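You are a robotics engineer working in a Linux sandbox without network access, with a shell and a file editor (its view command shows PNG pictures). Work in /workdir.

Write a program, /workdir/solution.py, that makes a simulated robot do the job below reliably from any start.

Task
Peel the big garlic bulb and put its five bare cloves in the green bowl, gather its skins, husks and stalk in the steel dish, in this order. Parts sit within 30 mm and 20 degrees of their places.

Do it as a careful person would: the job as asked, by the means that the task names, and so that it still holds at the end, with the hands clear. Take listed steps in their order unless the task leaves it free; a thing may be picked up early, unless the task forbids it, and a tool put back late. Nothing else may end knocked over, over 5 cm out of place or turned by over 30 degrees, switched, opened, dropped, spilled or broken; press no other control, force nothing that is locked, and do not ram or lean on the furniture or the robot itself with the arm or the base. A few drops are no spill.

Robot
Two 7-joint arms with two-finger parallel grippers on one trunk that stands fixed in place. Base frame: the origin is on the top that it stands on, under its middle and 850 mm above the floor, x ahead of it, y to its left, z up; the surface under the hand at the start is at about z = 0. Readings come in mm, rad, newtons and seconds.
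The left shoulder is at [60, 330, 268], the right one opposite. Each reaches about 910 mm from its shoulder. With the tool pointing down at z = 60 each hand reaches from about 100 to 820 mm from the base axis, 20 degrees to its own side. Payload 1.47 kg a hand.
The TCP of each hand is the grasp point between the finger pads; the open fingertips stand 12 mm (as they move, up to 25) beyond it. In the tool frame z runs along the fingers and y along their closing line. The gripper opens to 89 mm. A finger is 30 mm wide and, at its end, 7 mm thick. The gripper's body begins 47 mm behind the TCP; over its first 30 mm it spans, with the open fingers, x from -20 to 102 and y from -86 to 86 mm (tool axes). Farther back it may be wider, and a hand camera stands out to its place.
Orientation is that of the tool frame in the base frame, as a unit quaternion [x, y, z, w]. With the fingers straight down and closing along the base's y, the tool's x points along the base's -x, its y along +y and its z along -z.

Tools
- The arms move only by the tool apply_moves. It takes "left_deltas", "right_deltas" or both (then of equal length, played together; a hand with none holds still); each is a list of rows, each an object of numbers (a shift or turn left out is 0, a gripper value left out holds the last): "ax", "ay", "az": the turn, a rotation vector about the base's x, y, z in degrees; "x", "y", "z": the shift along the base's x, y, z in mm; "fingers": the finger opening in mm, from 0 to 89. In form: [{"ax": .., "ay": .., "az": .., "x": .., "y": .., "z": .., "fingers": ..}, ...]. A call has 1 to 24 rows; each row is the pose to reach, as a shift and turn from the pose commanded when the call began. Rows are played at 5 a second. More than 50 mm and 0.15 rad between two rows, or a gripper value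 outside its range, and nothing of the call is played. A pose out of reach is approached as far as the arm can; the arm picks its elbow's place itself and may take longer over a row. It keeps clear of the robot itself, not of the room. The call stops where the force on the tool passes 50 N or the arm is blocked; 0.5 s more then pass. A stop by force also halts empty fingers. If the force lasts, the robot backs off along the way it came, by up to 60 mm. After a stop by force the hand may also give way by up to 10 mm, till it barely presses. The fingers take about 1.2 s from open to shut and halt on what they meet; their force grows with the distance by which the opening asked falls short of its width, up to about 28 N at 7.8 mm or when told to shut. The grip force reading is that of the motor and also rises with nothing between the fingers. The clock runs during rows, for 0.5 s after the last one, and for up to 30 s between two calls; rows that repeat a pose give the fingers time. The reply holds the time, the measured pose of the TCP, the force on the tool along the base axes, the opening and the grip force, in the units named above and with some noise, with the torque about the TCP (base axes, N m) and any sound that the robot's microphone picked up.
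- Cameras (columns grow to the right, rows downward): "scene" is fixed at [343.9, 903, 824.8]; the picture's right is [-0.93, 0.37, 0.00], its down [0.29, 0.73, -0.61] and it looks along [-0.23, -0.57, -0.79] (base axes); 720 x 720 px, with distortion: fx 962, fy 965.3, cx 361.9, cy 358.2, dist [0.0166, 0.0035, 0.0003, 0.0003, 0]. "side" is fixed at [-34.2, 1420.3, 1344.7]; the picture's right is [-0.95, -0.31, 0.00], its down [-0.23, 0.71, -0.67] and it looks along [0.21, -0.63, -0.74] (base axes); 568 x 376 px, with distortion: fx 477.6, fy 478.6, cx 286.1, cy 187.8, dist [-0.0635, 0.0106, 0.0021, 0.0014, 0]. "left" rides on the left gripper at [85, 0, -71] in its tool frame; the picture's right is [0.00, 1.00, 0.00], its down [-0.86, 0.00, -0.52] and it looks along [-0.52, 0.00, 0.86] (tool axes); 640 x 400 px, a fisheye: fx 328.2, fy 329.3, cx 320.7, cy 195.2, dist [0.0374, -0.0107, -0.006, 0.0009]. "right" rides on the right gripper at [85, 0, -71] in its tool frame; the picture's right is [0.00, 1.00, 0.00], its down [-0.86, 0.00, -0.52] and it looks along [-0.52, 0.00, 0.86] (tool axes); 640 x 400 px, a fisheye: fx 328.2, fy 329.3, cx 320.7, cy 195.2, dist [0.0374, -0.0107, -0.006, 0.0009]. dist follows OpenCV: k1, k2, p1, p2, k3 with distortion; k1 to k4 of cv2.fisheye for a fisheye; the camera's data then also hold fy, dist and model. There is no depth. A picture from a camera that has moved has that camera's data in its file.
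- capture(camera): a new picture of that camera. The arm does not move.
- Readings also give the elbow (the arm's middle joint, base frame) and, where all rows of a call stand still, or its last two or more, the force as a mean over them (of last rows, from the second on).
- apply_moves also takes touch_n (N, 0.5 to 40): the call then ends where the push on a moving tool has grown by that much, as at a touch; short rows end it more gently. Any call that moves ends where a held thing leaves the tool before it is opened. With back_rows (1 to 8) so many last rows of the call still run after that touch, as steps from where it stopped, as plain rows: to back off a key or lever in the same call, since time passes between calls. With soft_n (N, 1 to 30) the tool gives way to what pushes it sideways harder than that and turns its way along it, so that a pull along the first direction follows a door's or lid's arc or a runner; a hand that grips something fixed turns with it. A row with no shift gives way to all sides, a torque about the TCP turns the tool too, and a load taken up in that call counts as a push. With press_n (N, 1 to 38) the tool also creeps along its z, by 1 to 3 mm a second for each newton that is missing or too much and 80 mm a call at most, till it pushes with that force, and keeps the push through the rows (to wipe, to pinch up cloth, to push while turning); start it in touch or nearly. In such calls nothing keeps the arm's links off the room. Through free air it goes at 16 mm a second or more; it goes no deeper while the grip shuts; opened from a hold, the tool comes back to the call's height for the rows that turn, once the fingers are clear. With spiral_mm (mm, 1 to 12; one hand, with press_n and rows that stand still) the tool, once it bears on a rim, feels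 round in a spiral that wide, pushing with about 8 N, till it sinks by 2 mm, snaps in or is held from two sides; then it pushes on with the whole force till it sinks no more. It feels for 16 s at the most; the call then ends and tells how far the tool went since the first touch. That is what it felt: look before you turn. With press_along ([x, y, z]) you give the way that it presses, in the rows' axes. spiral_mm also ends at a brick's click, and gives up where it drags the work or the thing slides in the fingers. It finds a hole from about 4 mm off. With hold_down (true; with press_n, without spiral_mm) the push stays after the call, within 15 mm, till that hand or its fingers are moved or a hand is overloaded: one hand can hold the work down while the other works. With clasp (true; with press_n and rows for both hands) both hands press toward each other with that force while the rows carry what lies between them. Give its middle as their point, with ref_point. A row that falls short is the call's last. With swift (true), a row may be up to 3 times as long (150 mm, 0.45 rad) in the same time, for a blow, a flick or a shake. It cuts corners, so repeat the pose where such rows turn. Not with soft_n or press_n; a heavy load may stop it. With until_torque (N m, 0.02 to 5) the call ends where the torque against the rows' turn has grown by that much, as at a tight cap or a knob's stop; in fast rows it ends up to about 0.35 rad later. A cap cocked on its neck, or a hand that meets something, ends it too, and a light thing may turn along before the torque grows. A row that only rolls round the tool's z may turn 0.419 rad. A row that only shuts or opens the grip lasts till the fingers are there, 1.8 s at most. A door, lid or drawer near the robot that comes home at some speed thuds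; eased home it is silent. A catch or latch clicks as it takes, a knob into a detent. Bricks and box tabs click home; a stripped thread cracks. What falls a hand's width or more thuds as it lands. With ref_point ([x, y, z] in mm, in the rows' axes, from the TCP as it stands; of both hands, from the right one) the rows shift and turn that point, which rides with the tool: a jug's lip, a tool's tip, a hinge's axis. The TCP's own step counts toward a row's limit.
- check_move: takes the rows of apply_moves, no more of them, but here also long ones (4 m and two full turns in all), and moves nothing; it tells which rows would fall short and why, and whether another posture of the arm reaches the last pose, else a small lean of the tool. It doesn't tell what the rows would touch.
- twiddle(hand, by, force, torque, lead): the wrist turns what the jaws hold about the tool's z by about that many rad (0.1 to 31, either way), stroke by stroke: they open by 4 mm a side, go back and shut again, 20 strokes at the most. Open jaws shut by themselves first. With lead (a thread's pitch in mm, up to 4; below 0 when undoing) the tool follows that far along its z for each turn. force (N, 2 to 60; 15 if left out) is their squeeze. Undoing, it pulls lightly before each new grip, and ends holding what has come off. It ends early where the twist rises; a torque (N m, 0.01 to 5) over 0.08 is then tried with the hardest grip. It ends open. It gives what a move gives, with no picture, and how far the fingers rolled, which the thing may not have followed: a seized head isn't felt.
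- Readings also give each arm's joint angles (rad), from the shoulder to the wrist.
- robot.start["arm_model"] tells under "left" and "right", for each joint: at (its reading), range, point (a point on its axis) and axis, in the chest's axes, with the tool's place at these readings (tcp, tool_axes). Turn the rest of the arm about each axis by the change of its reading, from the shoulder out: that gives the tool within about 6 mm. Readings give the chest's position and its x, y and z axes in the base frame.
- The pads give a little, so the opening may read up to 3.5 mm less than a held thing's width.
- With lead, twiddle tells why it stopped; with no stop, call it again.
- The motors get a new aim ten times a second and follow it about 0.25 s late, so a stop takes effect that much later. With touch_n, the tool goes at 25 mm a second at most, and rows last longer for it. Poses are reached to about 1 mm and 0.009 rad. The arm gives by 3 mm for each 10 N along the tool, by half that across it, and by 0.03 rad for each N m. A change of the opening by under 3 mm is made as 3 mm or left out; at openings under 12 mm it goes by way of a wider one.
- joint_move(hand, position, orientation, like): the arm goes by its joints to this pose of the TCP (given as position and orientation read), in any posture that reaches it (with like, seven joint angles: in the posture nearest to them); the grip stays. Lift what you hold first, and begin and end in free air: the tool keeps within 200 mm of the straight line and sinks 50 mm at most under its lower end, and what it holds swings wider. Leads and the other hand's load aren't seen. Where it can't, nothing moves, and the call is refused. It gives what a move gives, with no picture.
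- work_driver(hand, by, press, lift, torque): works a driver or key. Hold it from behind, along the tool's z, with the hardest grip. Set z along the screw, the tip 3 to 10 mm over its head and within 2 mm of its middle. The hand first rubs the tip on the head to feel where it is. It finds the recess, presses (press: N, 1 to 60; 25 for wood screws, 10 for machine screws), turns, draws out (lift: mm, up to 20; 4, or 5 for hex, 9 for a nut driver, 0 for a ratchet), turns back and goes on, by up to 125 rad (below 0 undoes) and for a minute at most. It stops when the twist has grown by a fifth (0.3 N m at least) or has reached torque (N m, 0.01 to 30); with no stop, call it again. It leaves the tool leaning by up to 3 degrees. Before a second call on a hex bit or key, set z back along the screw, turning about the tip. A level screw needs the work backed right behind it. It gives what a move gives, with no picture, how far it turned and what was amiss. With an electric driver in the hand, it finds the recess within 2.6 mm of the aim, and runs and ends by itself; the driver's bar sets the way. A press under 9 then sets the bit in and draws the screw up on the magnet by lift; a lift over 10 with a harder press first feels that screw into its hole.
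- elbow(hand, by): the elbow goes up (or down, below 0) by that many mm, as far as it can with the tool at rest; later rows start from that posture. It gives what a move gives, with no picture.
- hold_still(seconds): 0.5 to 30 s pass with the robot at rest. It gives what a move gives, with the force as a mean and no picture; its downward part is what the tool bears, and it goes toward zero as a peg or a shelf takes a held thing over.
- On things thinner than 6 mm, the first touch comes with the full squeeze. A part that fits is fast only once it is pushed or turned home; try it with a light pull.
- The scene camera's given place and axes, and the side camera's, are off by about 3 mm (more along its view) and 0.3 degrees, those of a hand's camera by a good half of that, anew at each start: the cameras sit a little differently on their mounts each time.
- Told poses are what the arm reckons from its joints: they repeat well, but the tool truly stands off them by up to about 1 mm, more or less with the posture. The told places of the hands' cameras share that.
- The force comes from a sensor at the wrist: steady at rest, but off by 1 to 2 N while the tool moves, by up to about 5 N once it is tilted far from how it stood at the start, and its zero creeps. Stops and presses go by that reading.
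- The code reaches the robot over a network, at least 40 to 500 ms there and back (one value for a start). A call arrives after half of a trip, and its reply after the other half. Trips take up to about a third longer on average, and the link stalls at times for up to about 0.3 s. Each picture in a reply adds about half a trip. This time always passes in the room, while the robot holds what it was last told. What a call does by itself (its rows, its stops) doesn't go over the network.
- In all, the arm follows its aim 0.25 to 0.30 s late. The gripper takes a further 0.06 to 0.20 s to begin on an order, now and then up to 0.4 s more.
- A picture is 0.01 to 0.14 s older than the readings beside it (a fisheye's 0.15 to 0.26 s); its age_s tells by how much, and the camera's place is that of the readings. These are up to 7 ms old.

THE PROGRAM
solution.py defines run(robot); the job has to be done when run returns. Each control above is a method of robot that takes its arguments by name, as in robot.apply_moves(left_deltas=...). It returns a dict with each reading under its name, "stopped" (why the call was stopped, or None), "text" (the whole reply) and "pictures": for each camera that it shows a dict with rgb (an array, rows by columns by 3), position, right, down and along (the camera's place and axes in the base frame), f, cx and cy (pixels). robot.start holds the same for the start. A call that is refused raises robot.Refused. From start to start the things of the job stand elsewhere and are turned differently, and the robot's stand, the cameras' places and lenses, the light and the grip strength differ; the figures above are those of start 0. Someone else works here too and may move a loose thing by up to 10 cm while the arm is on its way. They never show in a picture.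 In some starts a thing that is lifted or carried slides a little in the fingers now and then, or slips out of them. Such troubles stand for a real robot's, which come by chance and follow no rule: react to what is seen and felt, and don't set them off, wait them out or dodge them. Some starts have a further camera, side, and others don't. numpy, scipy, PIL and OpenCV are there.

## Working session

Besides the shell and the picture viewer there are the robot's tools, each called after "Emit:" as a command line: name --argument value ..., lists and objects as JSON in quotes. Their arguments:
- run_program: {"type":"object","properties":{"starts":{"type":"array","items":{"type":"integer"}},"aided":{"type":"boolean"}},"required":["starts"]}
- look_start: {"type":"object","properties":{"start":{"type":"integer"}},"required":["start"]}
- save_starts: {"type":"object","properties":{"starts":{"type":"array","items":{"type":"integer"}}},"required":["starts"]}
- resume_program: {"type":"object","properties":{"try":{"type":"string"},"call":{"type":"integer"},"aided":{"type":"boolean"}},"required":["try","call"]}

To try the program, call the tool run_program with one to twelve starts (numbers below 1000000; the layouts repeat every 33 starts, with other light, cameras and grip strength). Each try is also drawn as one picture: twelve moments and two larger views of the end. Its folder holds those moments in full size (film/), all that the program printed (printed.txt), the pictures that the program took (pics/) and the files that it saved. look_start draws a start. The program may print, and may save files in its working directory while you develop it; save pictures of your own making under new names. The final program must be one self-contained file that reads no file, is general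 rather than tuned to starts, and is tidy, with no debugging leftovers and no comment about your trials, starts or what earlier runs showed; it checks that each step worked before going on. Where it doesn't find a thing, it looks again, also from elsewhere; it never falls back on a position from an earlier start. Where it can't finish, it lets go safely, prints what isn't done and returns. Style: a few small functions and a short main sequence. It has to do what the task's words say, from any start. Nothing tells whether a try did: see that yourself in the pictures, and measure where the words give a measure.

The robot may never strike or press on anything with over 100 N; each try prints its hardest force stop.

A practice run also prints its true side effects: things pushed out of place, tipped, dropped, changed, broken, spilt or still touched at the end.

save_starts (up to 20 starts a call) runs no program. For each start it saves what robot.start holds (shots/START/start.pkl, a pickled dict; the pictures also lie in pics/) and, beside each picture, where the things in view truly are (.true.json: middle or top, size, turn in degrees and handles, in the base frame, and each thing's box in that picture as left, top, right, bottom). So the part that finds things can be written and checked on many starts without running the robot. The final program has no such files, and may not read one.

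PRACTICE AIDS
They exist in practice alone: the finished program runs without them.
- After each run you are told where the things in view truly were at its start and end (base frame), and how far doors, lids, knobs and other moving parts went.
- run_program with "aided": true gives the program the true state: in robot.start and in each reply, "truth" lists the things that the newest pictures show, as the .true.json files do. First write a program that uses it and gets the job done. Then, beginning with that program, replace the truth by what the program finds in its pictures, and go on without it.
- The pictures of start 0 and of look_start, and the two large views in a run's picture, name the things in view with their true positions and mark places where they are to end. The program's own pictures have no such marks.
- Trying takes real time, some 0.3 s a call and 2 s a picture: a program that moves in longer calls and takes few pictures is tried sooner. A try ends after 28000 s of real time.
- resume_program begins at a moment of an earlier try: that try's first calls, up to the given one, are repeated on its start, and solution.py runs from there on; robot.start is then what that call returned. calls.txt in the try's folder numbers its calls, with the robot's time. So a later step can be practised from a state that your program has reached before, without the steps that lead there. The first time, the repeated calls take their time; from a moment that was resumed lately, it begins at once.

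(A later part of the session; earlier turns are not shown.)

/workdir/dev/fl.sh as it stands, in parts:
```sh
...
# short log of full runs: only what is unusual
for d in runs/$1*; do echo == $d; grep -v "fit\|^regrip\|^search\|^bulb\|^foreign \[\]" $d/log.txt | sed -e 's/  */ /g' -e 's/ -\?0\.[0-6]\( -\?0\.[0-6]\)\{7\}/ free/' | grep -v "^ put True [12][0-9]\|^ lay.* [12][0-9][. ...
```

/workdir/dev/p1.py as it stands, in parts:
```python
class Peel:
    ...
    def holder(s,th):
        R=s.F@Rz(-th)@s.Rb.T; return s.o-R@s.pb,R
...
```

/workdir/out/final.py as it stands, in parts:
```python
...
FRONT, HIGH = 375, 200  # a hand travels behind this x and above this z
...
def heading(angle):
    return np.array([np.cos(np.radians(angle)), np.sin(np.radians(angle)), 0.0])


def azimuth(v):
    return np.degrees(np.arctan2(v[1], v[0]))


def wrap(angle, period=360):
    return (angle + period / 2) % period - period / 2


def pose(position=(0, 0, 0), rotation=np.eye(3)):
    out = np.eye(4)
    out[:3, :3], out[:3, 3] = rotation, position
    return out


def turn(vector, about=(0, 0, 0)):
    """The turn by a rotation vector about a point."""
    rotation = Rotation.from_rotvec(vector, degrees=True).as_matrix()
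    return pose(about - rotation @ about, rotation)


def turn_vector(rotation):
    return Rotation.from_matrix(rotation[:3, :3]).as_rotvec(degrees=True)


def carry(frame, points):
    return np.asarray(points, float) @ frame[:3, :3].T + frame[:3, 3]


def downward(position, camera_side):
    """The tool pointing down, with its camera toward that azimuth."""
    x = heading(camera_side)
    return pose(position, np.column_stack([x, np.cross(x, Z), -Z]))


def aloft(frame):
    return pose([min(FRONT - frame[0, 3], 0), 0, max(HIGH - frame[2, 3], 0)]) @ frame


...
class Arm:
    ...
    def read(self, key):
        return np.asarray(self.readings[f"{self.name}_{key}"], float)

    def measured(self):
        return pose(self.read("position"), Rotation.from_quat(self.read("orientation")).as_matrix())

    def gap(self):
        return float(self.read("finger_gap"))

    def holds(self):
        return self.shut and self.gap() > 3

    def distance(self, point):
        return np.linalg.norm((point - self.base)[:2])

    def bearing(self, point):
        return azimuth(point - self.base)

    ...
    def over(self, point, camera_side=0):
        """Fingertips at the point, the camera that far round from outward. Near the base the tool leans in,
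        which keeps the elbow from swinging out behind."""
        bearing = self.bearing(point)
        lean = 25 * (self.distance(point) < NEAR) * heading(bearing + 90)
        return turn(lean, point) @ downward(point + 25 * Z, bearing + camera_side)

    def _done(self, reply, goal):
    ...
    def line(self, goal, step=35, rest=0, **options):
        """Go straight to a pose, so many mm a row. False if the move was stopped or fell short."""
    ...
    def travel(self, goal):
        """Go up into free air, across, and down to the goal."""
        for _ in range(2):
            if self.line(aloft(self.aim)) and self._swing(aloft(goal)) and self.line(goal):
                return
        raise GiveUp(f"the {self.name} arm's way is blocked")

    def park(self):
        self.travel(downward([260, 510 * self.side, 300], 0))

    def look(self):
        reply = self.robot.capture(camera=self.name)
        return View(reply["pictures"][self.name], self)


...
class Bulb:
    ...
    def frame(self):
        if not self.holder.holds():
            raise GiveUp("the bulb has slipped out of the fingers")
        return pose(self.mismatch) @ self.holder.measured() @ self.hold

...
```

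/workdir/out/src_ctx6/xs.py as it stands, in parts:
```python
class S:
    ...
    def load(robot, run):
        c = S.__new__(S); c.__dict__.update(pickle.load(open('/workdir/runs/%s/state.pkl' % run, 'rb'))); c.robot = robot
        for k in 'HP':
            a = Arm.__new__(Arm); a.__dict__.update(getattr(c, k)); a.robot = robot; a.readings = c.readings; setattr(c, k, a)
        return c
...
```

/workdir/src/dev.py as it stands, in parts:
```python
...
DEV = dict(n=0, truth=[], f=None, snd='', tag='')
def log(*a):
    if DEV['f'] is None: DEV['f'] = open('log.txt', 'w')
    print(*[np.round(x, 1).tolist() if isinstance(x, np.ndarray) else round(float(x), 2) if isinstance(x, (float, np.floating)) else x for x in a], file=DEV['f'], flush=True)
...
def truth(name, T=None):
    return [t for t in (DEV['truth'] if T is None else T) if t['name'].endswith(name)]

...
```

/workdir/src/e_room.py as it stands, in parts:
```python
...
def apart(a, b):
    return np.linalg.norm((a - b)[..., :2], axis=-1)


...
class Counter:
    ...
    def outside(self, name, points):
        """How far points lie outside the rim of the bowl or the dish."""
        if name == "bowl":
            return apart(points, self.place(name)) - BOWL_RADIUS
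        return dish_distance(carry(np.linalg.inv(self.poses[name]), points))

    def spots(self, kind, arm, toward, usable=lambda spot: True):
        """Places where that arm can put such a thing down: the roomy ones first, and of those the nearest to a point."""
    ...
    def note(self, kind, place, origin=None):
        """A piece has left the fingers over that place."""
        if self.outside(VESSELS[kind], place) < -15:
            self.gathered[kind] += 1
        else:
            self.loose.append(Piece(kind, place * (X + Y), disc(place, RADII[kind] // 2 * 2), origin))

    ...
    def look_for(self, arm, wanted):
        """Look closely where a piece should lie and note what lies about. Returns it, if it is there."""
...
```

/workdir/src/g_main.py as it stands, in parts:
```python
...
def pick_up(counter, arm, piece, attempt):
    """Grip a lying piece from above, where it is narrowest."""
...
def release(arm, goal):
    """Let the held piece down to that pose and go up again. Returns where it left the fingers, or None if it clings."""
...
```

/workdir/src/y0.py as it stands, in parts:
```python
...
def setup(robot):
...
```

```bash
cd /workdir; cat dev/vw.py; cat > dev/sk.py <<'EOF'
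import sys,glob,pickle,numpy as np,cv2
ims=[]
for d in sys.argv[1:]:
  for run in sorted(glob.glob(f'runs/{d}*')):
    last=None
    for f in sorted(glob.glob(run+'/v/*.pkl')):
        v=pickle.load(open(f,'rb')); g=v['read'][v['arm']+'_finger_gap']
        if v['tag']=='dish' and 31<g<50 and (last is None or int(f[-7:-4])>last+1):
            last=int(f[-7:-4])
            t=[t for t in v['truth'] if t['name'].endswith('skin') and t['centre'][2]>60]
            if not t: continue
            im=np.array(v['pic']['rgb'])[130:330,220:420].copy()
            cv2.putText(im,'%s %s g%.1f'%(run[-6:],f[-7:-4],g),(2,12),0,0.4,(255,255,0),1)
            ims.append(cv2.resize(im,(240,240)))
            print(run,f[-7:-4],g,np.round(t[0]['size']),np.round(t[0]['centre']-v['read'][v['arm']+'_position']))
while len(ims)%6: ims.append(0*ims[0])
cv2.imwrite('out/m.png',np.vstack([np.hstack(ims[i:i+6]) for i in range(0,len(ims),6)])[...,::-1])
EOF
python3 dev/sk.py 095 096
```

```text
import sys,pickle,glob,numpy as np,cv2
exec(open('/workdir/src/a_base.py').read())
def loadv(f):
    d=pickle.load(open(f,'rb')); r=d['read']; d['view']=View(d['pic'],type('A',(),dict(name=d['arm'],camera_offset=d.get('off',np.zeros(3)),gap=lambda s:r[d['arm']+'_finger_gap']))())
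    for h in('left','right'): d[h]=pose(r[h+'_position'],Rotation.from_quat(r[h+'_orientation']).as_matrix())
    return d
def zoom(v,p,half=40,px=400):
    z=unit(p-v.origin); x=unit(np.cross(v.axes[1],z)); y=np.cross(z,x); g=np.linspace(-half,half,px)
    P=p+g[None,:,None]*x+g[:,None,None]*y
    return cv2.remap(v.rgb,v.project(P).astype(np.float32),None,cv2.INTER_CUBIC)
def sheet(ims,cols,name='out/m.png'):
    ims=list(ims)
    while len(ims)%cols: ims.append(np.zeros_like(ims[0]))
    cv2.imwrite('/workdir/'+name,np.vstack([np.hstack(ims[i:i+cols]) for i in range(0,len(ims),cols)])[...,::-1])Traceback (most recent call last):
  File "/workdir/dev/sk.py", line 15, in <module>
    print(run,f[-7:-4],g,np.round(t[0]['size']),np.round(t[0]['centre']-v['read'][v['arm']+'_position']))
                                                         ~~~~~~~~~~~~~~^~~~~~~~~~~~~~~~~~~~~~~~~~~~~~~~
TypeError: unsupported operand type(s) for -: 'list' and 'list'
```

View /workdir/out/m.png

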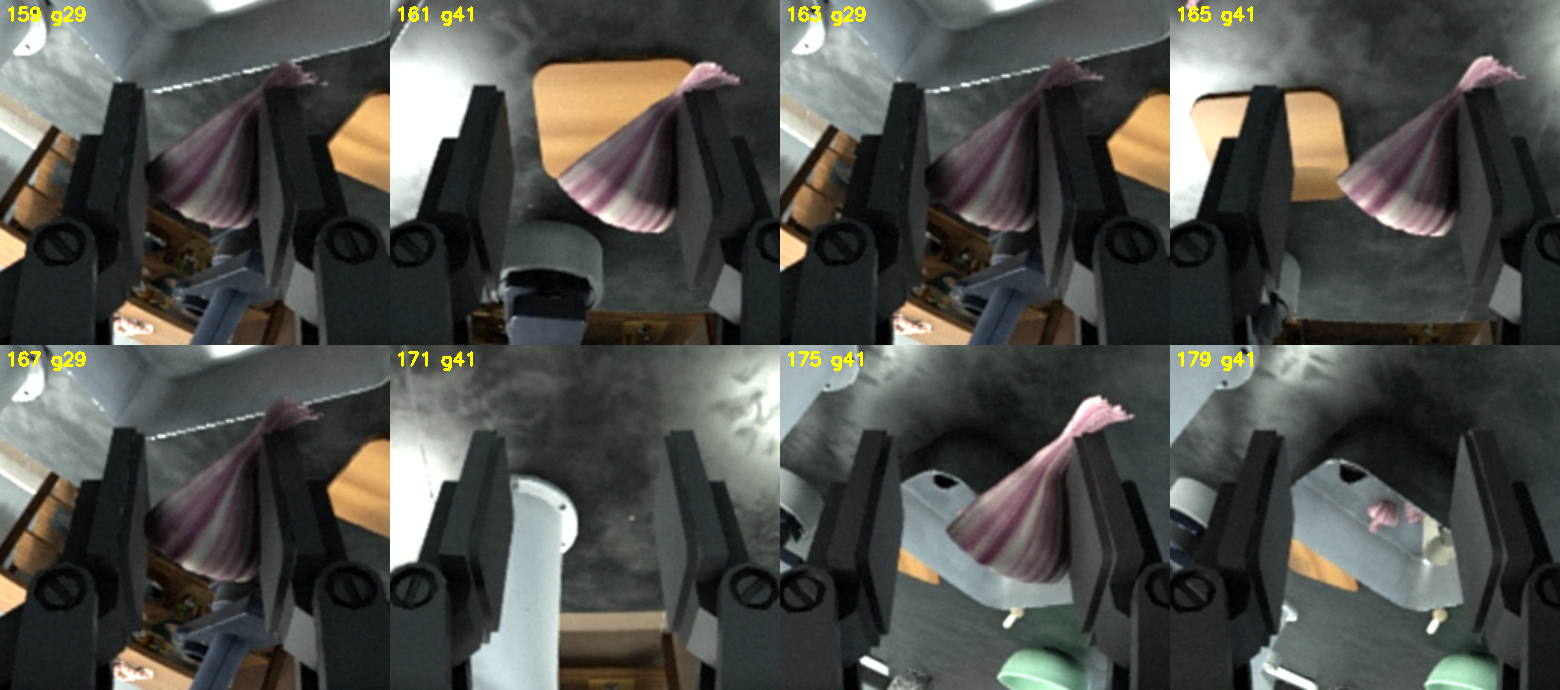

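```bash
cd /workdir; sed -i "s/np.round(t\[0\]\['centre'\]-v/np.round(np.array(t[0]['centre'])-v/" dev/sk.py; python3 dev/sk.py 095 096
```

```text
runs/095_start25658 111 32.8 [31. 58. 44.] [-6. -2. -5.]
runs/095_start25658 123 32.3 [31. 58. 44.] [-5.  2. -2.]
runs/095_start3316 092 32.8 [31. 58. 44.] [4. 1. 1.]
runs/096_start1007 091 32.3 [31. 58. 44.] [-6.  3. -4.]
runs/096_start1007 099 32.7 [31. 58. 44.] [-6. -0. -7.]
runs/096_start1008 092 32.7 [31. 58. 44.] [-6.  2. -1.]
runs/096_start1008 096 32.7 [31. 58. 44.] [ 3. -1. -4.]
runs/096_start1013 082 32.4 [31. 58. 44.] [-7. -0. -2.]
runs/096_start992 097 32.9 [31. 58. 44.] [ 2. -1. -5.]
runs/096_start992 101 33.3 [31. 58. 44.] [-2. -2.  0.]
runs/096_start994 097 32.5 [31. 58. 44.] [ 2. -2. -5.]
runs/096_start994 101 43.2 [31. 58. 44.] [-6.  2. -4.]
runs/096_start995 117 32.4 [31. 58. 44.] [ 0.  3. -4.]
runs/096_start995 121 32.7 [31. 58. 44.] [ 2. -3. -4.]
```

View /workdir/out/m.png

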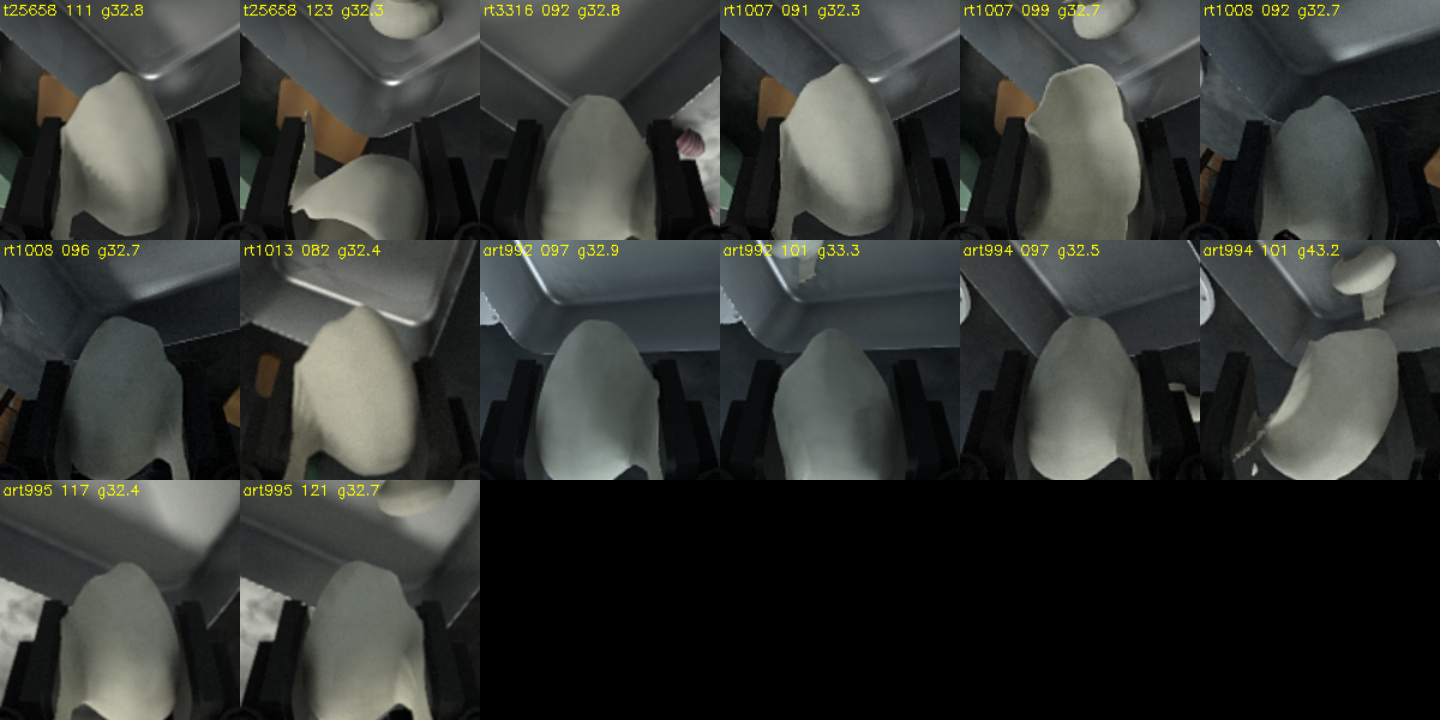

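```bash
cd /workdir; cat > /tmp/s.py <<'EOF'
import cv2,numpy as np,glob,json
ims=[]
for s in (23,0,2,4,9,10,13,14,21,22,25,28):
    f=glob.glob(f'shots/{s}/pics/*side.png') or glob.glob(f'shots/{s}/pics/*scene.png')
    im=cv2.imread(f[0]); im=cv2.resize(im,(500,330)); cv2.putText(im,str(s),(5,20),0,0.7,(0,255,255),2); ims.append(im)
cv2.imwrite('out/m.png',np.vstack([np.hstack(ims[i:i+3]) for i in range(0,12,3)]))
EOF
python3 /tmp/s.py
```

```text
(no output)
```

View /workdir/out/m.png

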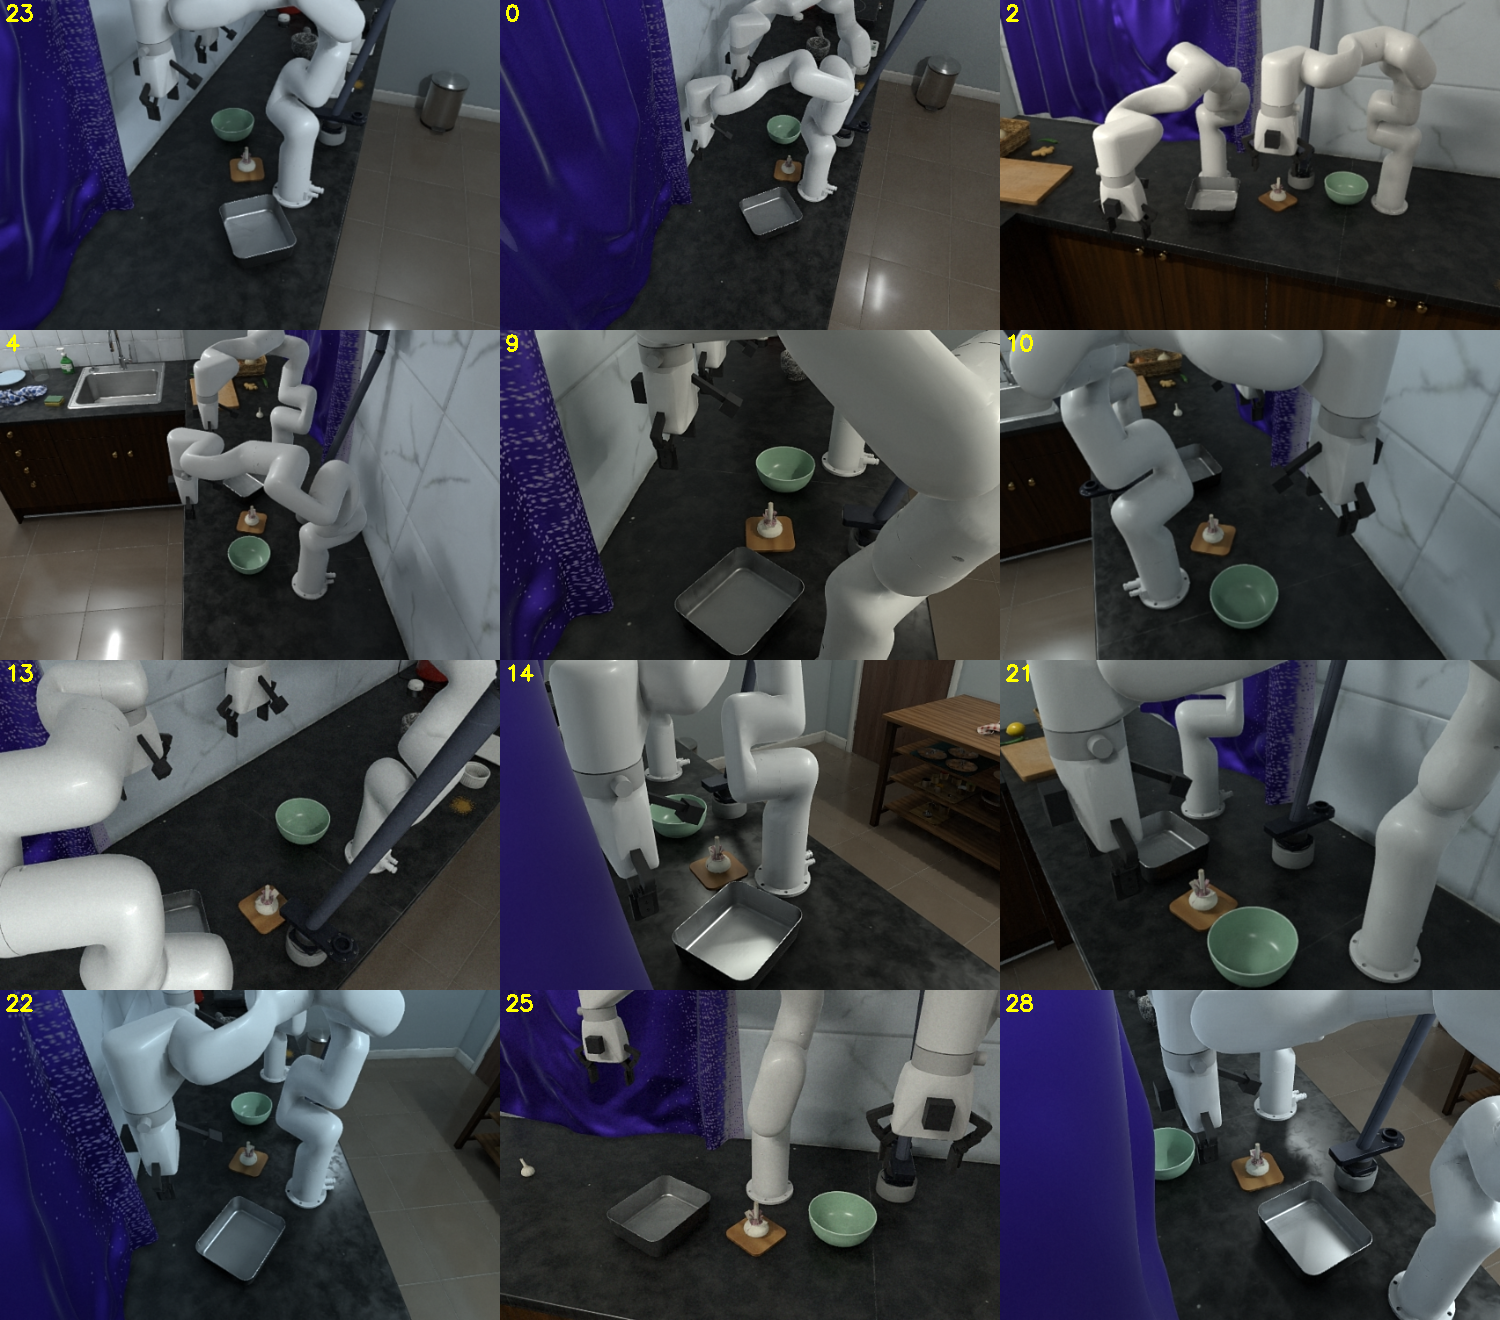

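```bash
cd /workdir; grep -H "left the tool" runs/0[5-9]*/log.txt | grep -v "082_" | sed -e 's/runs\///' -e 's/\/log.txt//' -e 's/: the held.*//' | while read a b c d e; do echo "$a $c $d $e"; done; for r in 095_start25658 095_start3316 096_start1013; do echo $r; grep -B2 -A3 "left the tool" runs/$r/log.txt | cut -c1-150; done
```

```text
067_start9: right 186.9 stopped in row 8 (left hand)
074_start1: right 479.7 stopped in row 3 (right hand)
074_start1: right 540.2 stopped in row 3 (right hand)
074_start1: right 569.2 stopped in row 4 (right hand)
074_start14: right 414.4 stopped in row 1 (right hand)
074_start14: right 503.0 stopped in row 5 (right hand)
074_start24: left 378.4 stopped in row 4 (left hand)
074_start24: left 463.6 stopped in row 1 (left hand)
076_start1: right 296.6 stopped in row 3 (right hand)
076_start24: left 265.5 stopped in row 3 (left hand)
076_start24: left 323.4 stopped in row 1 (left hand)
077_start1: right 345.8 stopped in row 3 (right hand)
077_start1: right 464.9 stopped in row 1 (right hand)
078_start14: right 245.7 stopped in row 1 (right hand)
078_start14: right 306.0 stopped in row 1 (right hand)
078_start14: right 338.4 stopped in row 1 (right hand)
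078_start24: left 340.4 stopped in row 3 (left hand)
078_start9: right 234.3 stopped in row 1 (right hand)
078_start9: right 325.8 stopped in row 1 (right hand)
078_start9: right 345.9 stopped in row 1 (right hand)
083_start19: left 1433.6 stopped in row 3 (left hand)
083_start2: right 1066.8 stopped in row 3 (right hand)
083_start5: left 379.8 stopped in row 1 (left hand)
088_start9: left 411.7 stopped in row 6 (left hand)
089_start37: right 1067.9 stopped in row 4 (right hand)
089_start37: right 1318.6 stopped in row 4 (right hand)
089_start51: left 190.9 stopped (left hand)
089_start51: left 1097.2 stopped in row 4 (left hand)
089_start51: left 1169.4 stopped in row 2 (left hand)
089_start51: left 1592.1 stopped in row 4 (left hand)
091_start51: left 186.8 stopped in row 1 (left hand)
091_start51: left 224.1 stopped in row 5 (left hand)
092_start51: left 233.0 stopped in row 1 (left hand)
092_start51: left 260.5 stopped in row 1 (left hand)
095_start25658: left 1103.2 stopped (left hand)
095_start3316: right 1173.9 stopped (right hand)
096_start1007: right 198.1 stopped (right hand)
096_start1013: left 944.6 stopped (left hand)
096_start994: right 1189.9 stopped in row 4 (right hand)
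096_start994: right 1255.1 stopped in row 4 (right hand)
095_start25658
  look 114 skin [350.0, -210.0] skin [-8, 5] [1576, 44, 36] ( skin 5)
pick skin left open 67 clear 6 z 26.0 gap 32.3
  STOP left 1103.2 stopped (left hand): the held thing left the tool; the commanded pose is now the measured 
   put False 20.0 [201.2, 540.4, 102.8] 1115.2
  look 120 skin [363.0, 404.0] 
  look 122 skin [417.0, 449.0] skin [-2, -1] [1460, 45, 35] ( skin 3)
095_start3316
  look 95 skin [370.0, -400.0] skin [0, 8] [1592, 47, 33] ( skin 4)
pick skin right open 69 clear 20 z 26.5 gap 43.2
  STOP right 1173.9 stopped (right hand): the held thing left the tool; the commanded pose is now the measured
   put False 17.07 [193.9, 5.0, 104.6] 1188.1
  look 101 skin [271.0, -92.0] 
  look 103 husk [400.0, -330.0] husk [11, 2] [1028, 50, 28] ( husk 11)
096_start1013
  look 85 skin [350.0, -210.0] skin [-5, 10] [1640, 46, 35] ( skin 6)
pick skin left open 63 clear 1 z 27.0 gap 31.7
  STOP left 944.6 stopped (left hand): the held thing left the tool; the commanded pose is now the measured 
   put False 13.39 [89.5, 582.4, 102.6] 957.4
  look 91 skin [371.0, 271.0] 
  look 93 husk [400.0, -150.0] husk [-70, 117] [1120, 48, 26] ( husk 15); husk [11, -4] [1000, 47, 27] ( husk 12)
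```

```bash
cd /workdir; cat mky.sh src/y0.py src/y5.py dev/yl.sh
```

```text
#!/bin/bash
cat src/a_base.py src/dev.py src/b_bulb.py src/c_fit.py src/d_find.py src/e_room.py src/f_peel.py src/g_main.py src/y0.py src/$1.py > solution.py
python3 -c "exec(open('solution.py').read())"; wc -l solution.py
def state(bulb):
    inv = np.linalg.inv(bulb.frame()); out = ''
    for k in ('skin', 'husk', 'clove'):
        o = []
        for t in truth(k):
            if 'big' not in t['name'] and k != 'husk': continue
            d = carry(inv, t['centre'])
            if np.hypot(*d[:2]) < 26 and 15 < d[2] < 45: o.append('%d' % (azimuth(d) % 360) + ('^' if d[2] > {'husk': 39.3, 'clove': 27.5, 'skin': 99}[k] else ''))
            elif t['centre'][2] > 50: o.append('H')
        if k != 'skin' or o: out += ' %s:%s' % (k[0], ','.join(sorted(o)))
    return out
def setup(robot):
    readings = dict(robot.start); counter = Counter([Arm(robot, n, readings) for n in ("left", "right")])
    T = {t['name']: t for t in robot.start['truth']}
    for arm in sorted(counter.arms, key=lambda arm: -arm.side * arm.aim[1, 3]): arm.park()
    if any(n not in T for n in ('big garlic stalk', 'bowl', 'steel dish')):
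        for arm in counter.arms:
            arm.travel(downward([350, 200 * arm.side, 330], 0)); arm.look(); T.update({t['name']: t for t in DEV['truth']}); arm.park()
    for n, m in (('bulb', 'big garlic stalk'), ('bowl', 'bowl'), ('dish', 'steel dish')):
        counter.poses[n] = pose(np.array(T[m]['centre']) * (1, 1, 0)) @ turn(T[m]['yaw'] * Z)
    hand = min(counter.arms, key=lambda a: a.distance(counter.place('bulb'))); standing = counter.poses['bulb']; hand.grip(36)
    counter.boards.append(standing[:3, 3]); near = hand.distance(standing[:3, 3]) < NEAR
    goal = hand.over(carry(standing, 78 * Z)); hand.travel(pose(35 * Z) @ goal); hand.line(goal, step=8, rest=1); hand.grip(0)
    bulb = Bulb(counter, hand, standing); hand.shift(60 * Z, step=15)
    if near: bulb.regrip(103)
    bulb.calibrate(); P = bulb.puller; i = 0
    for angle in SKINS: pull_off(bulb, 'skin', angle)
    return bulb
def drop(bulb, kind, angle):
    P = bulb.puller; bulb.left[kind].remove(angle); i = DEV['i'] = DEV.get('i', 0) + 1
    P.line(pose([-10 * i, 90 * P.side, 30]) @ P.aim); P.grip(PINCHES[kind].opening + 10); P.shift(0 * Z, rest=1); heard(); P.line(pose([10 * i, -80 * P.side, -25]) @ P.aim)
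SKINS = (0, 180)
def run(robot):
    bulb = setup(robot); P = bulb.puller; C = bulb.counter; rng = np.random.default_rng(1)
    pull_off(bulb, 'husk', 162); bulb.holder.park()
    for k in ('skin', 'skin'):
        w = [p for p in C.loose if p.kind == k]
        if w: fetch(C, w[0], 0)
    for i in range(30):
        w = [p for p in C.loose if p.kind == 'husk']
        if not w:
            P.travel(downward([350, 400 * P.side, 400], 0)); P.look(); t = [t for t in truth('husk') if t['centre'][2] < 25]
            if not t: break
            C.note('husk', t[0]['centre']); continue
        piece = C.look_for(P, w[0])
        if piece is None: continue
        bad = i % 3 != 0; C.loose = [p for p in C.loose if p is not piece]
        if bad:
            m = piece.points.mean(0); u = np.linalg.eigh(np.cov(piece.points[:, :2].T))[1][:, 1]; u = np.r_[u, 0] * np.sign(np.r_[u, 0] @ (m - piece.place))
            piece = Piece('husk', m + 3 * u, carry(turn(rng.choice([-20, 20]) * Z, m), piece.points))
        if not pick_up(C, P, piece, 0): log('RES', bad, 'missed'); C.note('husk', piece.place); continue
        g = P.gap(); spot = np.array([370, 440 * P.side, 0.]); place = release(P, P.over(spot + 6 * Z, rng.uniform(-80, 80)))
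        log('RES', bad, g, 'CLINGS' if place is None else '', heard())
        if place is None:
            DEV['tag'] = 'cling'; P.look(); place = wipe_off(C, P, 'husk')
        C.note('husk', place)
#!/bin/bash
for d in runs/$1*; do echo == $d; grep -v "fit\|SHORT\|^regrip" $d/log.txt | sed -e 's/  */ /g' -e 's/ -\?0\.[0-4]\( -\?0\.[0-4]\)\{7\}/ free/' | cut -c1-${2:-400}; done
```

```bash
cd /workdir; cat > src/y6.py <<'EOF'
def run(robot):
    bulb = setup(robot); P = bulb.puller; C = bulb.counter; rng = np.random.default_rng(1)
    bulb.holder.park()
    def rel():
        DEV['tag'] = 'held'; P.look(); t = [t for t in truth('big garlic skin') if t['centre'][2] > 45]
        return 'g%.1f' % P.gap() + (str(np.round(carry(np.linalg.inv(P.measured()), t[0]['centre'])).astype(int).tolist()) if t else '-')
    for i in range(22):
        w = [p for p in C.loose if p.kind == 'skin']
        if not w:
            for y in (400, 100):
                P.travel(downward([370, y * P.side, 400], 0)); P.look()
                for t in truth('big garlic skin'):
                    if t['centre'][2] < 30 and t['centre'][0] < 480 and C.outside('dish', t['centre']) > 0: C.note('skin', t['centre'])
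                if C.loose: break
            if not C.loose: break
            continue
        piece = C.look_for(P, w[0])
        if piece is None: continue
        C.loose = [p for p in C.loose if p is not piece]; yaw = [t['yaw'] for t in truth('big garlic skin') if apart(t['centre'], piece.place) < 25]
        if not pick_up(C, P, piece, 0): log('RES missed'); C.note('skin', piece.place); continue
        t0 = P.readings['clock']; s = rel()
        if i % 2: P._done(robot.hold_still(seconds=10), P.aim); s += ' wait ' + rel()
        for y, side in ((-150, 60), (480, -60), (-150, -60), (480, 60)):
            P.travel(aloft(P.over(np.array([250, y * P.side, 0.]), side) @ pose(-175 * Z)))
            s += ' g%.1f' % P.gap()
            if not P.holds(): break
        log('RES', i, yaw, s, rel(), 'LOST %.0f' % (P.readings['clock'] - t0) if not P.holds() else '')
        if P.holds():
            spot = C.spots('skin', P, (380, 350 * P.side, 0))[0]
            place = release(P, P.over(spot + 2 * Z, rng.uniform(-80, 80)))
            C.note('skin', spot)
        else: C.note('skin', P.lost_at)
EOF
./mky.sh y6
```

```text
1327 solution.py
```

Emit:
run_program --starts '[1013,3316,995]' --aided true

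```text
start 1013: the program ran to its end; ended at 934 s after 515 calls; force stops 0; side effects: big garlic is still touched; picture: runs/097_start1013/film.png
truly, at the start (base frame, mm): bowl middle [345.0, 100.0, 34.0], turned 95.0 degrees; steel dish middle [112.0, 534.0, 30.0], turned -54.0 degrees; purple garlic husk middle [246.0, 259.0, 38.0], turned -66.0 degrees; purple garlic husk middle [248.0, 278.0, 38.0], turned -66.0 degrees; purple garlic husk middle [233.0, 288.0, 38.0], turned -66.0 degrees; purple garlic husk middle [214.0, 277.0, 38.0], turned -66.0 degrees; purple garlic husk middle [225.0, 253.0, 38.0], turned -66.0 degrees; big garlic skin middle [239.0, 257.0, 32.0], turned -66.0 degrees; big garlic skin middle [226.0, 285.0, 32.0], turned -66.0 degrees; big garlic stalk middle [233.0, 271.0, 52.0], turned -66.0 degrees; little garlic board middle [233.0, 271.0, 4.0], turned -66.0 degrees
truly, at the end (base frame, mm): bowl middle [345.0, 100.0, 34.0], turned 95.0 degrees; steel dish middle [112.0, 534.0, 30.0], turned -54.0 degrees; purple garlic husk middle [275.0, 506.0, 234.0], turned -36.0 degrees; purple garlic husk middle [268.0, 523.0, 234.0], turned -36.0 degrees; purple garlic husk middle [250.0, 525.0, 235.0], turned -36.0 degrees; purple garlic husk middle [239.0, 506.0, 235.0], turned -36.0 degrees; purple garlic husk middle [259.0, 491.0, 234.0], turned -37.0 degrees; big garlic skin middle [271.0, 501.0, 228.0], turned -39.0 degrees; big garlic skin middle [250.0, -521.0, 13.0], turned -9.0 degrees; big garlic stalk middle [258.0, 510.0, 249.0], turned -36.0 degrees; mortar middle [248.0, -612.0, 45.0], turned -90.0 degrees; pestle middle [270.0, -820.0, 19.0], turned -65.0 degrees; ramekin middle [0.0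, -560.0, 23.0], turned -90.0 degrees; little garlic board middle [233.0, 271.0, 4.0], turned -66.0 degrees; kitchen scale middle [40.0, -780.0, 9.0], turned -90.0 degrees
truly, parts that move: left crockery cupboard door turns from 0 (shut) to 108 (open) degrees: 0 at the start, 0 to 0 on the way, 0 at the end

start 3316: the program ran to its end; ended at 1521 s after 719 calls; force stops 0; side effects: big skin on the floor; big garlic is still touched; picture: runs/097_start3316/film.png
truly, at the start (base frame, mm): bowl middle [227.0, 394.0, 34.0], turned 20.0 degrees; big garlic clove middle [191.0, 199.0, 26.0], turned 57.0 degrees; steel dish middle [191.0, -39.0, 30.0], turned -96.0 degrees; purple garlic husk middle [176.0, 214.0, 38.0], turned 57.0 degrees; purple garlic husk middle [160.0, 206.0, 38.0], turned 57.0 degrees; purple garlic husk middle [159.0, 187.0, 38.0], turned 57.0 degrees; purple garlic husk middle [179.0, 178.0, 38.0], turned 57.0 degrees; purple garlic husk middle [193.0, 200.0, 38.0], turned 57.0 degrees; big garlic skin middle [182.0, 210.0, 32.0], turned 57.0 degrees; big garlic skin middle [165.0, 184.0, 32.0], turned 57.0 degrees; big garlic stalk middle [173.0, 197.0, 52.0], turned 57.0 degrees
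truly, at the end (base frame, mm): bowl middle [227.0, 394.0, 34.0], turned 20.0 degrees; big garlic clove middle [258.0, 494.0, 223.0], turned 108.0 degrees; big garlic clove middle [269.0, 525.0, 223.0], turned 108.0 degrees; steel dish middle [191.0, -39.0, 30.0], turned -96.0 degrees; purple garlic husk middle [248.0, 523.0, 234.0], turned 108.0 degrees; purple garlic husk middle [244.0, 505.0, 234.0], turned 108.0 degrees; purple garlic husk middle [258.0, 493.0, 234.0], turned 108.0 degrees; purple garlic husk middle [278.0, 502.0, 234.0], turned 108.0 degrees; purple garlic husk middle [270.0, 527.0, 234.0], turned 108.0 degrees; big garlic skin middle [629.0, -152.0, -836.0], turned 138.0 degrees; big garlic skin middle [243.0, -205.0, 14.0], turned 75.0 degrees; big garlic stalk middle [260.0, 510.0, 248.0], turned 108.0 degrees; little garlic board middle [173.0, 197.0, 4.0], turned 57.0 degrees
truly, parts that move: left pantry cupboard door turns from 0 (shut) to 90 (open) degrees: 0 at the start, 0 to 0 on the way, 0 at the end

start 995: the program ran to its end; ended at 1089 s after 549 calls; force stops 1, the hardest at 50 N; side effects: big garlic is still touched; picture: runs/097_start995/film.png
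truly, at the start (base frame, mm): bowl middle [394.0, -206.0, 34.0], turned -1.0 degrees; big garlic clove middle [185.0, -99.0, 26.0], turned -91.0 degrees; big garlic clove middle [165.0, -101.0, 26.0], turned -91.0 degrees; steel dish middle [238.0, 82.0, 30.0], turned -112.0 degrees; purple garlic husk middle [185.0, -129.0, 38.0], turned -91.0 degrees; purple garlic husk middle [195.0, -114.0, 38.0], turned -90.0 degrees; purple garlic husk middle [186.0, -98.0, 38.0], turned -91.0 degrees; purple garlic husk middle [164.0, -100.0, 38.0], turned -91.0 degrees; purple garlic husk middle [164.0, -126.0, 38.0], turned -91.0 degrees; big garlic skin middle [178.0, -129.0, 32.0], turned -91.0 degrees; big garlic skin middle [179.0, -98.0, 32.0], turned -91.0 degrees; big garlic stalk middle [179.0, -113.0, 52.0], turned -91.0 degrees
truly, at the end (base frame, mm): bowl middle [421.0, -210.0, 34.0], turned 8.0 degrees; big garlic clove middle [268.0, -522.0, 223.0], turned -144.0 degrees; big garlic clove middle [275.0, -506.0, 223.0], turned -144.0 degrees; big garlic clove middle [260.0, -492.0, 223.0], turned -144.0 degrees; big garlic clove middle [241.0, -506.0, 223.0], turned -144.0 degrees; steel dish middle [237.0, 88.0, 30.0], turned -111.0 degrees; purple garlic husk middle [250.0, -525.0, 235.0], turned -144.0 degrees; purple garlic husk middle [268.0, -523.0, 235.0], turned -144.0 degrees; purple garlic husk middle [276.0, -506.0, 235.0], turned -144.0 degrees; purple garlic husk middle [261.0, -490.0, 235.0], turned -144.0 degrees; purple garlic husk middle [240.0, -505.0, 234.0], turned -144.0 degrees; big garlic skin middle [412.0, 358.0, 14.0], turned 86.0 degrees; big garlic skin middle [329.0, 323.0, 14.0], turned 171.0 degrees; big garlic stalk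 middle [259.0, -510.0, 249.0], turned -144.0 degrees; garlic skin middle [295.0, 647.0, 16.0], turned -109.0 degrees; garlic skin middle [280.0, 651.0, 16.0], turned -109.0 degrees
```

```bash
cd /workdir; for d in runs/097*; do echo == $d; grep "^RES\|STOP\|^skin\|lay \|FAILED" $d/log.txt | sed -e 's/  */ /g' | cut -c1-150; done
```

```text
== runs/097_start1013
skin 0 | g18.7<pop> v-0.1 -0.1 -0.2 -0.2 -0.1 -0.0 -0.0 -0.0 1.6<snap> B o AGAIN up s2 h5 c0
skin 0 | g18.5 v0.9 -0.0 -0.1 1.2 B o AGAIN up s2 h5 c0
skin 0 | g18.7 v-0.5 -0.2 -0.0 0.2 1.1<pop, pop> B<snap, snap> o AGAIN up s2 h5 c0
skin 0 | g18.5<pop> v0.5 -0.0 0.8<snap> B o AGAIN up s2 h5 c0
skin 180 | g18.7<pop> v-0.3 -0.1 -0.0 0.0 0.0 0.0 -0.0 -0.1 0.1 True up s2 h5 c0
 lay skin [380.0, -290.0] 20.0 True 48.0 171.2
RES 0 [108.0] g32.9[207, -765, -144] g32.9 g31.7 g31.7 g31.7 g31.7[363, -932, 263] 
RES 1 [99.0] g32.9[-45, -812, -141] wait g32.9[-45, -812, -141] g32.9 g32.9 g32.4 g32.4 g32.4[360, -933, 262] 
RES 2 [169.0] g32.9[-768, 237, -140] g32.9 g32.9 g31.9 g31.9 g31.9[365, -932, 258] 
RES 3 [-137.0] g22.3[-692, -387, -141] wait g22.3[-692, -387, -142] g17.5 g17.3 g17.3 g17.3 g17.3[365, -933, 260] 
RES 4 [-150.0] g21.6[-738, -241, -141] g21.6 g21.6 g21.6 g21.6 g21.6[362, -934, 259] 
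RES 5 [-144.0] g25.7[714, 374, -143] wait g25.7[714, 374, -143] g25.7 g25.2 g19.7 g19.7 g19.7[366, -933, 259] 
RES 6 [49.0] g26.9[-550, -573, -141] g26.9 g26.9 g26.9 g26.9 g26.9[365, -934, 258] 
 STOP right 609.3 stopped (right hand): the held thing left the tool; the commanded pose is now the measured
RES 7 [145.0] g31.2[-521, 636, -140] wait g31.2[-522, 635, -140] g31.2 g0.0 g0.0[-990, 152, 258] LOST 23
 STOP right 664.8 stopped (right hand): the held thing left the tool; the commanded pose is now the measured
RES 9 [12.0] g28.1[-784, 7, -143] wait g28.1[-784, 7, -141] g0.0 g0.0[261, 236, -28] LOST 17
RES 12 [-7.0] g32.4[437, -4, -142] g32.4 g32.4 g32.4 g32.4 g32.4[366, -931, 261] 
 STOP right 789.5 stopped (right hand): the held thing left the tool; the commanded pose is now the measured
RES 13 [-96.0] g32.4[-204, -770, -140] wait g32.4[-206, -770, -140] g32.4 g32.4 g31.7 g0.0 g0.0[368, -932, 261] LOST 30
 STOP right 836.5 stopped in row 4 (right hand): the held thing left the tool; the commanded pose is now the
pick skin right open 63 clear 20 z 35.8 FAILED gap 0.0 <thud><thud><thud>
RES missed
 STOP right 881.3 stopped (right hand): the held thing left the tool; the commanded pose is now the measured
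RES 17 [-111.0] g30.0[279, 444, -352] wait g30.0[280, 444, -352] g30.0 g0.0 g0.0[-990, 148, 261] LOST 20
== runs/097_start3316
skin 0 | g18.7<pop> v0.0 0.1 0.1 0.8 B<snap> o AGAIN up s2 h5 c1
skin 0 | g18.4<pop> v0.8 -0.3 -0.1 -0.1 0.2 0.1 0.1 -0.0 0.2 True up s2 h5 c1
 lay skin [400.0, -480.0] 20.0 True 48.3 134.0
skin 180 | g18.7 v-0.4 0.0 0.1 1.1 B o<pop> AGAIN <snap> up s1 h5 c1
skin 180 | g18.7<pop> v0.8 -0.1 0.2 -0.1 -0.1 0.3 0.1 0.0 -0.0 True up s1 h5 c1
 lay skin [370.0, -400.0] 14.04 True 46.8 198.3
RES 0 [-152.0] g32.8[-1, 3, 4] g32.8 g32.4 g32.4 g32.4 g32.4[-1, 3, -4] 
RES 1 [91.0] g32.8[1, -3, 2] wait g32.8[1, -3, 2] g32.8 g32.8 g32.8 g32.8 g32.8[1, -4, 3] 
RES 2 [-86.0] g30.8[-7, -3, -1] g30.8 g30.8 g30.8 g29.2 g29.2[-8, -4, 2] 
RES 3 [-31.0] g32.8[0, 3, 5] wait g32.8[0, 3, 4] g32.8 g32.8 g32.8 g32.8 g32.8[1, 3, 5] 
RES 5 [149.0] g32.8[-1, -3, 4] wait g32.8[-1, -3, 3] g32.8 g32.8 g32.8 g32.8 g32.8[-1, -5, 4] 
RES 6 [-160.0] g32.4[0, 3, 5] g32.4 g32.4 g32.4 g32.4 g32.4[2, 3, 4] 
RES 7 [-132.0] g32.8[0, 3, 3] wait g32.8[-1, 3, 2] g32.4 g32.4 g32.4 g32.4 g32.4[-1, 4, -9] 
RES 8 [-100.0] g32.4[5, 3, 5] g32.4 g32.4 g32.4 g32.4 g32.4[5, 3, 5] 
RES 9 [131.0] g32.8[2, -4, 3] wait g32.8[2, -4, 3] g32.8 g32.8 g32.8 g32.8 g32.8[3, -4, 3] 
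RES 10 [-101.0] g32.8[2, 3, 2] g32.8 g32.8 g32.4 g32.4 g32.4[3, 3, 3] 
 STOP right 938.3 stopped (right hand): the held thing left the tool; the commanded pose is now the measured
RES 11 [-94.0] g42.8[-3, -4, 6] wait g42.8[-3, -4, 6] g42.8 g0.0 g0.0- LOST 24
RES 12 [-164.0] g34.0[1, 3, 18] g33.7 g33.7 g33.7 g33.7 g33.7[1, 3, 20] 
RES 14 [-53.0] g32.4[0, -4, 6] g32.4 g32.4 g32.4 g32.4 g32.4[0, -4, 5] 
RES 15 [93.0] g32.4[-2, -3, 3] wait g32.4[-2, -3, 3] g32.4 g32.4 g32.4 g32.4 g32.4[-1, -3, 3] 
RES 16 [59.0] g32.4[1, -3, 5] g32.4 g32.4 g32.4 g32.4 g32.4[2, -3, 5] 
RES 17 [132.0] g33.7[1, 3, 16] wait g33.7[1, 3, 16] g33.7 g33.7 g33.7 g33.7 g33.7[1, 3, 17] 
RES 18 [-125.0] g32.8[-1, 3, 10] g32.8 g32.4 g32.4 g32.4 g32.4[-1, 3, 5] 
RES 19 [-101.0] g32.4[-3, 3, 10] wait g32.4[-3, 3, 10] g32.4 g32.4 g32.4 g32.4 g32.4[-2, 3, 9] 
RES 20 [-152.0] g32.0[-2, 1, -1] g32.0 g32.0 g31.7 g31.7 g31.7[-3, 1, -1] 
 STOP right 1516.3 stopped (right hand): the held thing left the tool; the commanded pose is now the measured
RES 21 [-103.0] g32.8[2, 3, 4] wait g32.8[2, 3, 3] g0.0 g0.0- LOST 19
== runs/097_start995
skin 0 | g18.9<pop> v0.0 -0.2 0.9<snap> B o AGAIN up s2 h5 c0
skin 0 | g18.3<pop> v0.4 -0.1 0.0 0.0 0.1 -0.0 -0.1 0.1 0.1 True up s2 h5 c0
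 STOP left 113.2 stopped (left hand): the held thing left the tool; the commanded pose is now the measured 
 lay skin [400.0, 480.0] 20.0 False 64.0 119.4
skin 180 | g18.9<thud> v-0.4 0.1 0.4 0.5 1.4<pop, pop> B<snap><snap> o AGAIN up s1 h5 c1
skin 180 | g18.3<pop> v0.7 -0.2 -0.1 0.0 -0.0 -0.1 -0.0 0.0 0.2 True up s1 h5 c0
 lay skin [400.0, 480.0] 20.0 True 48.5 177.5
RES 1 [76.0] g32.7[-2, -3, 2] wait g32.7[-2, -3, 1] g32.7 g32.7 g32.7 g32.7 g32.7[-2, -4, 1] 
RES 2 [-85.0] g32.7[-1, -3, 4] g32.7 g32.7 g32.7 g32.7 g32.7[-1, -3, 4] 
RES 3 [-14.0] g32.4[3, 4, 4] wait g32.4[3, 4, 3] g32.4 g32.4 g32.4 g32.1 g32.1[5, 3, 3] 
RES 4 [36.0] g21.9[18, 5, 4] g20.4 g18.3 g18.3 g18.3 g18.3[18, 11, 11] 
 STOP left 512.2 stopped (left hand): the held thing left the tool; the commanded pose is now the measured 
RES 5 [-76.0] g57.6[0, 2, 9] wait g57.6[0, 2, 9] g57.6 g57.6 g57.6 g0.0 g0.0- LOST 36
RES 8 [-138.0] g31.2[0, 8, 15] g31.2 g31.2 g31.2 g31.2 g31.2[-1, 8, 15] 
RES 9 [-28.0] g28.8[2, 4, 11] wait g28.8[2, 5, 12] g28.5 g28.5 g28.5 g28.5 g28.5[1, 2, 10] 
RES 10 [-116.0] g31.2[-1, 8, 14] g27.6 g27.6 g26.7 g26.7 g26.7[-3, 1, 6] 
 STOP left 777.6 stopped (left hand): the held thing left the tool; the commanded pose is now the measured 
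RES 11 [97.0] g30.9[-5, 7, 15] wait g30.9[-5, 7, 15] g30.3 g0.0 g0.0- LOST 23
 STOP left 847.5 stopped (left hand): the held thing left the tool; the commanded pose is now the measured 
RES 13 [-64.0] g32.1[-6, -4, 1] wait g32.1[-6, -3, 2] g32.1 g32.1 g0.0 g0.0- LOST 29
 STOP left 887.4 stopped in row 2 (left hand): the force on the tool passed its limit at 50 N (the readings
pick skin left open 66 clear 20 z 36.1 FAILED gap 9.3 <thud><thud><thud>
RES missed
 STOP left 946.3 stopped in row 1 (left hand): the held thing left the tool; the commanded pose is now the 
pick skin left open 65 clear 4 z 26.2 FAILED gap 0.0 
RES missed
RES 20 [-65.0] g32.7[-3, -3, 6] g32.7 g32.7 g32.4 g32.4 g32.4[-5, -3, 2] 
RES 21 [62.0] g32.7[-3, -3, 5] wait g32.7[-2, -3, 5] g32.7 g32.7 g32.7 g32.7 g32.7[-2, -4, 5] 
```

```bash
cd /workdir; cat > src/y7.py <<'EOF'
def glide(arm, goal, step=35):
    def polar(frame):
        b = arm.bearing(frame[:3, 3]); return np.array([b, arm.distance(frame[:3, 3]), frame[2, 3], wrap(azimuth(frame[:3, 0]) - b)])
    def lean(frame): return turn_vector(frame @ np.linalg.inv(downward(0 * Z, azimuth(frame[:3, 0]))))
    a, b, la, lb = polar(arm.aim), polar(goal), lean(arm.aim), lean(goal)
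    def at(s):
        c = a + s * (b - a); p = arm.base + c[1] * heading(c[0]) + c[2] * Z; p[0] = min(p[0], FRONT)
        return pose(p) @ turn(la + s * (lb - la)) @ downward(0 * Z, c[0] + c[3])
    for n in range(2, 200):
        path = [at(s) for s in (1 - np.cos(np.linspace(0, np.pi, n))) / 2]
        if all(np.linalg.norm(p[:3, 3] - q[:3, 3]) < step and np.linalg.norm(turn_vector(p @ np.linalg.inv(q))) < 8 for p, q in zip(path, path[1:])): break
    for k in range(1, n, 24):
        part = path[k:k + 24]
        rows = [dict(zip(("x", "y", "z", "ax", "ay", "az"), map(float, np.r_[p[:3, 3] - arm.aim[:3, 3], turn_vector(p @ np.linalg.inv(arm.aim))]))) for p in part]
        if not arm._done(arm.robot.apply_moves(**{f"{arm.name}_deltas": rows}), part[-1]): return False
    return True
def run(robot):
    bulb = setup(robot); P = bulb.puller; C = bulb.counter; rng = np.random.default_rng(1)
    bulb.holder.park()
    for i in range(14):
        w = [p for p in C.loose if p.kind == 'skin']
        if not w:
            for y in (400, 100):
                P.travel(downward([370, y * P.side, 400], 0)); P.look()
                for t in truth('big garlic skin'):
                    if 0 < t['centre'][2] < 30 and t['centre'][0] < 480 and C.outside('dish', t['centre']) > 0: C.note('skin', t['centre'])
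                if C.loose: break
            if not C.loose: break
            continue
        piece = C.look_for(P, w[0])
        if piece is None: continue
        C.loose = [p for p in C.loose if p is not piece]
        if not pick_up(C, P, piece, 0): log('RES missed'); C.note('skin', piece.place); continue
        t0 = P.readings['clock']; s = 'g%.1f' % P.gap(); P.line(aloft(P.aim))
        for y, side in ((-150, 60), (480, -60), (-150, -60), (480, 60)) * 2:
            glide(P, aloft(P.over(np.array([330, y * P.side, 0.]), side) @ pose(-175 * Z)))
            s += ' %.1f' % P.gap()
            if not P.holds(): break
        log('RES', i, s, 'LOST' if not P.holds() else '', P.readings['clock'] - t0, P.read('elbow'), P.read('joint angles'))
        if P.holds():
            spot = C.spots('skin', P, (380, 350 * P.side, 0))[0]
            place = release(P, P.over(spot + 2 * Z, rng.uniform(-80, 80)))
            C.note('skin', spot)
        else: C.note('skin', P.lost_at)
EOF
./mky.sh y7
```

```text
1339 solution.py
```

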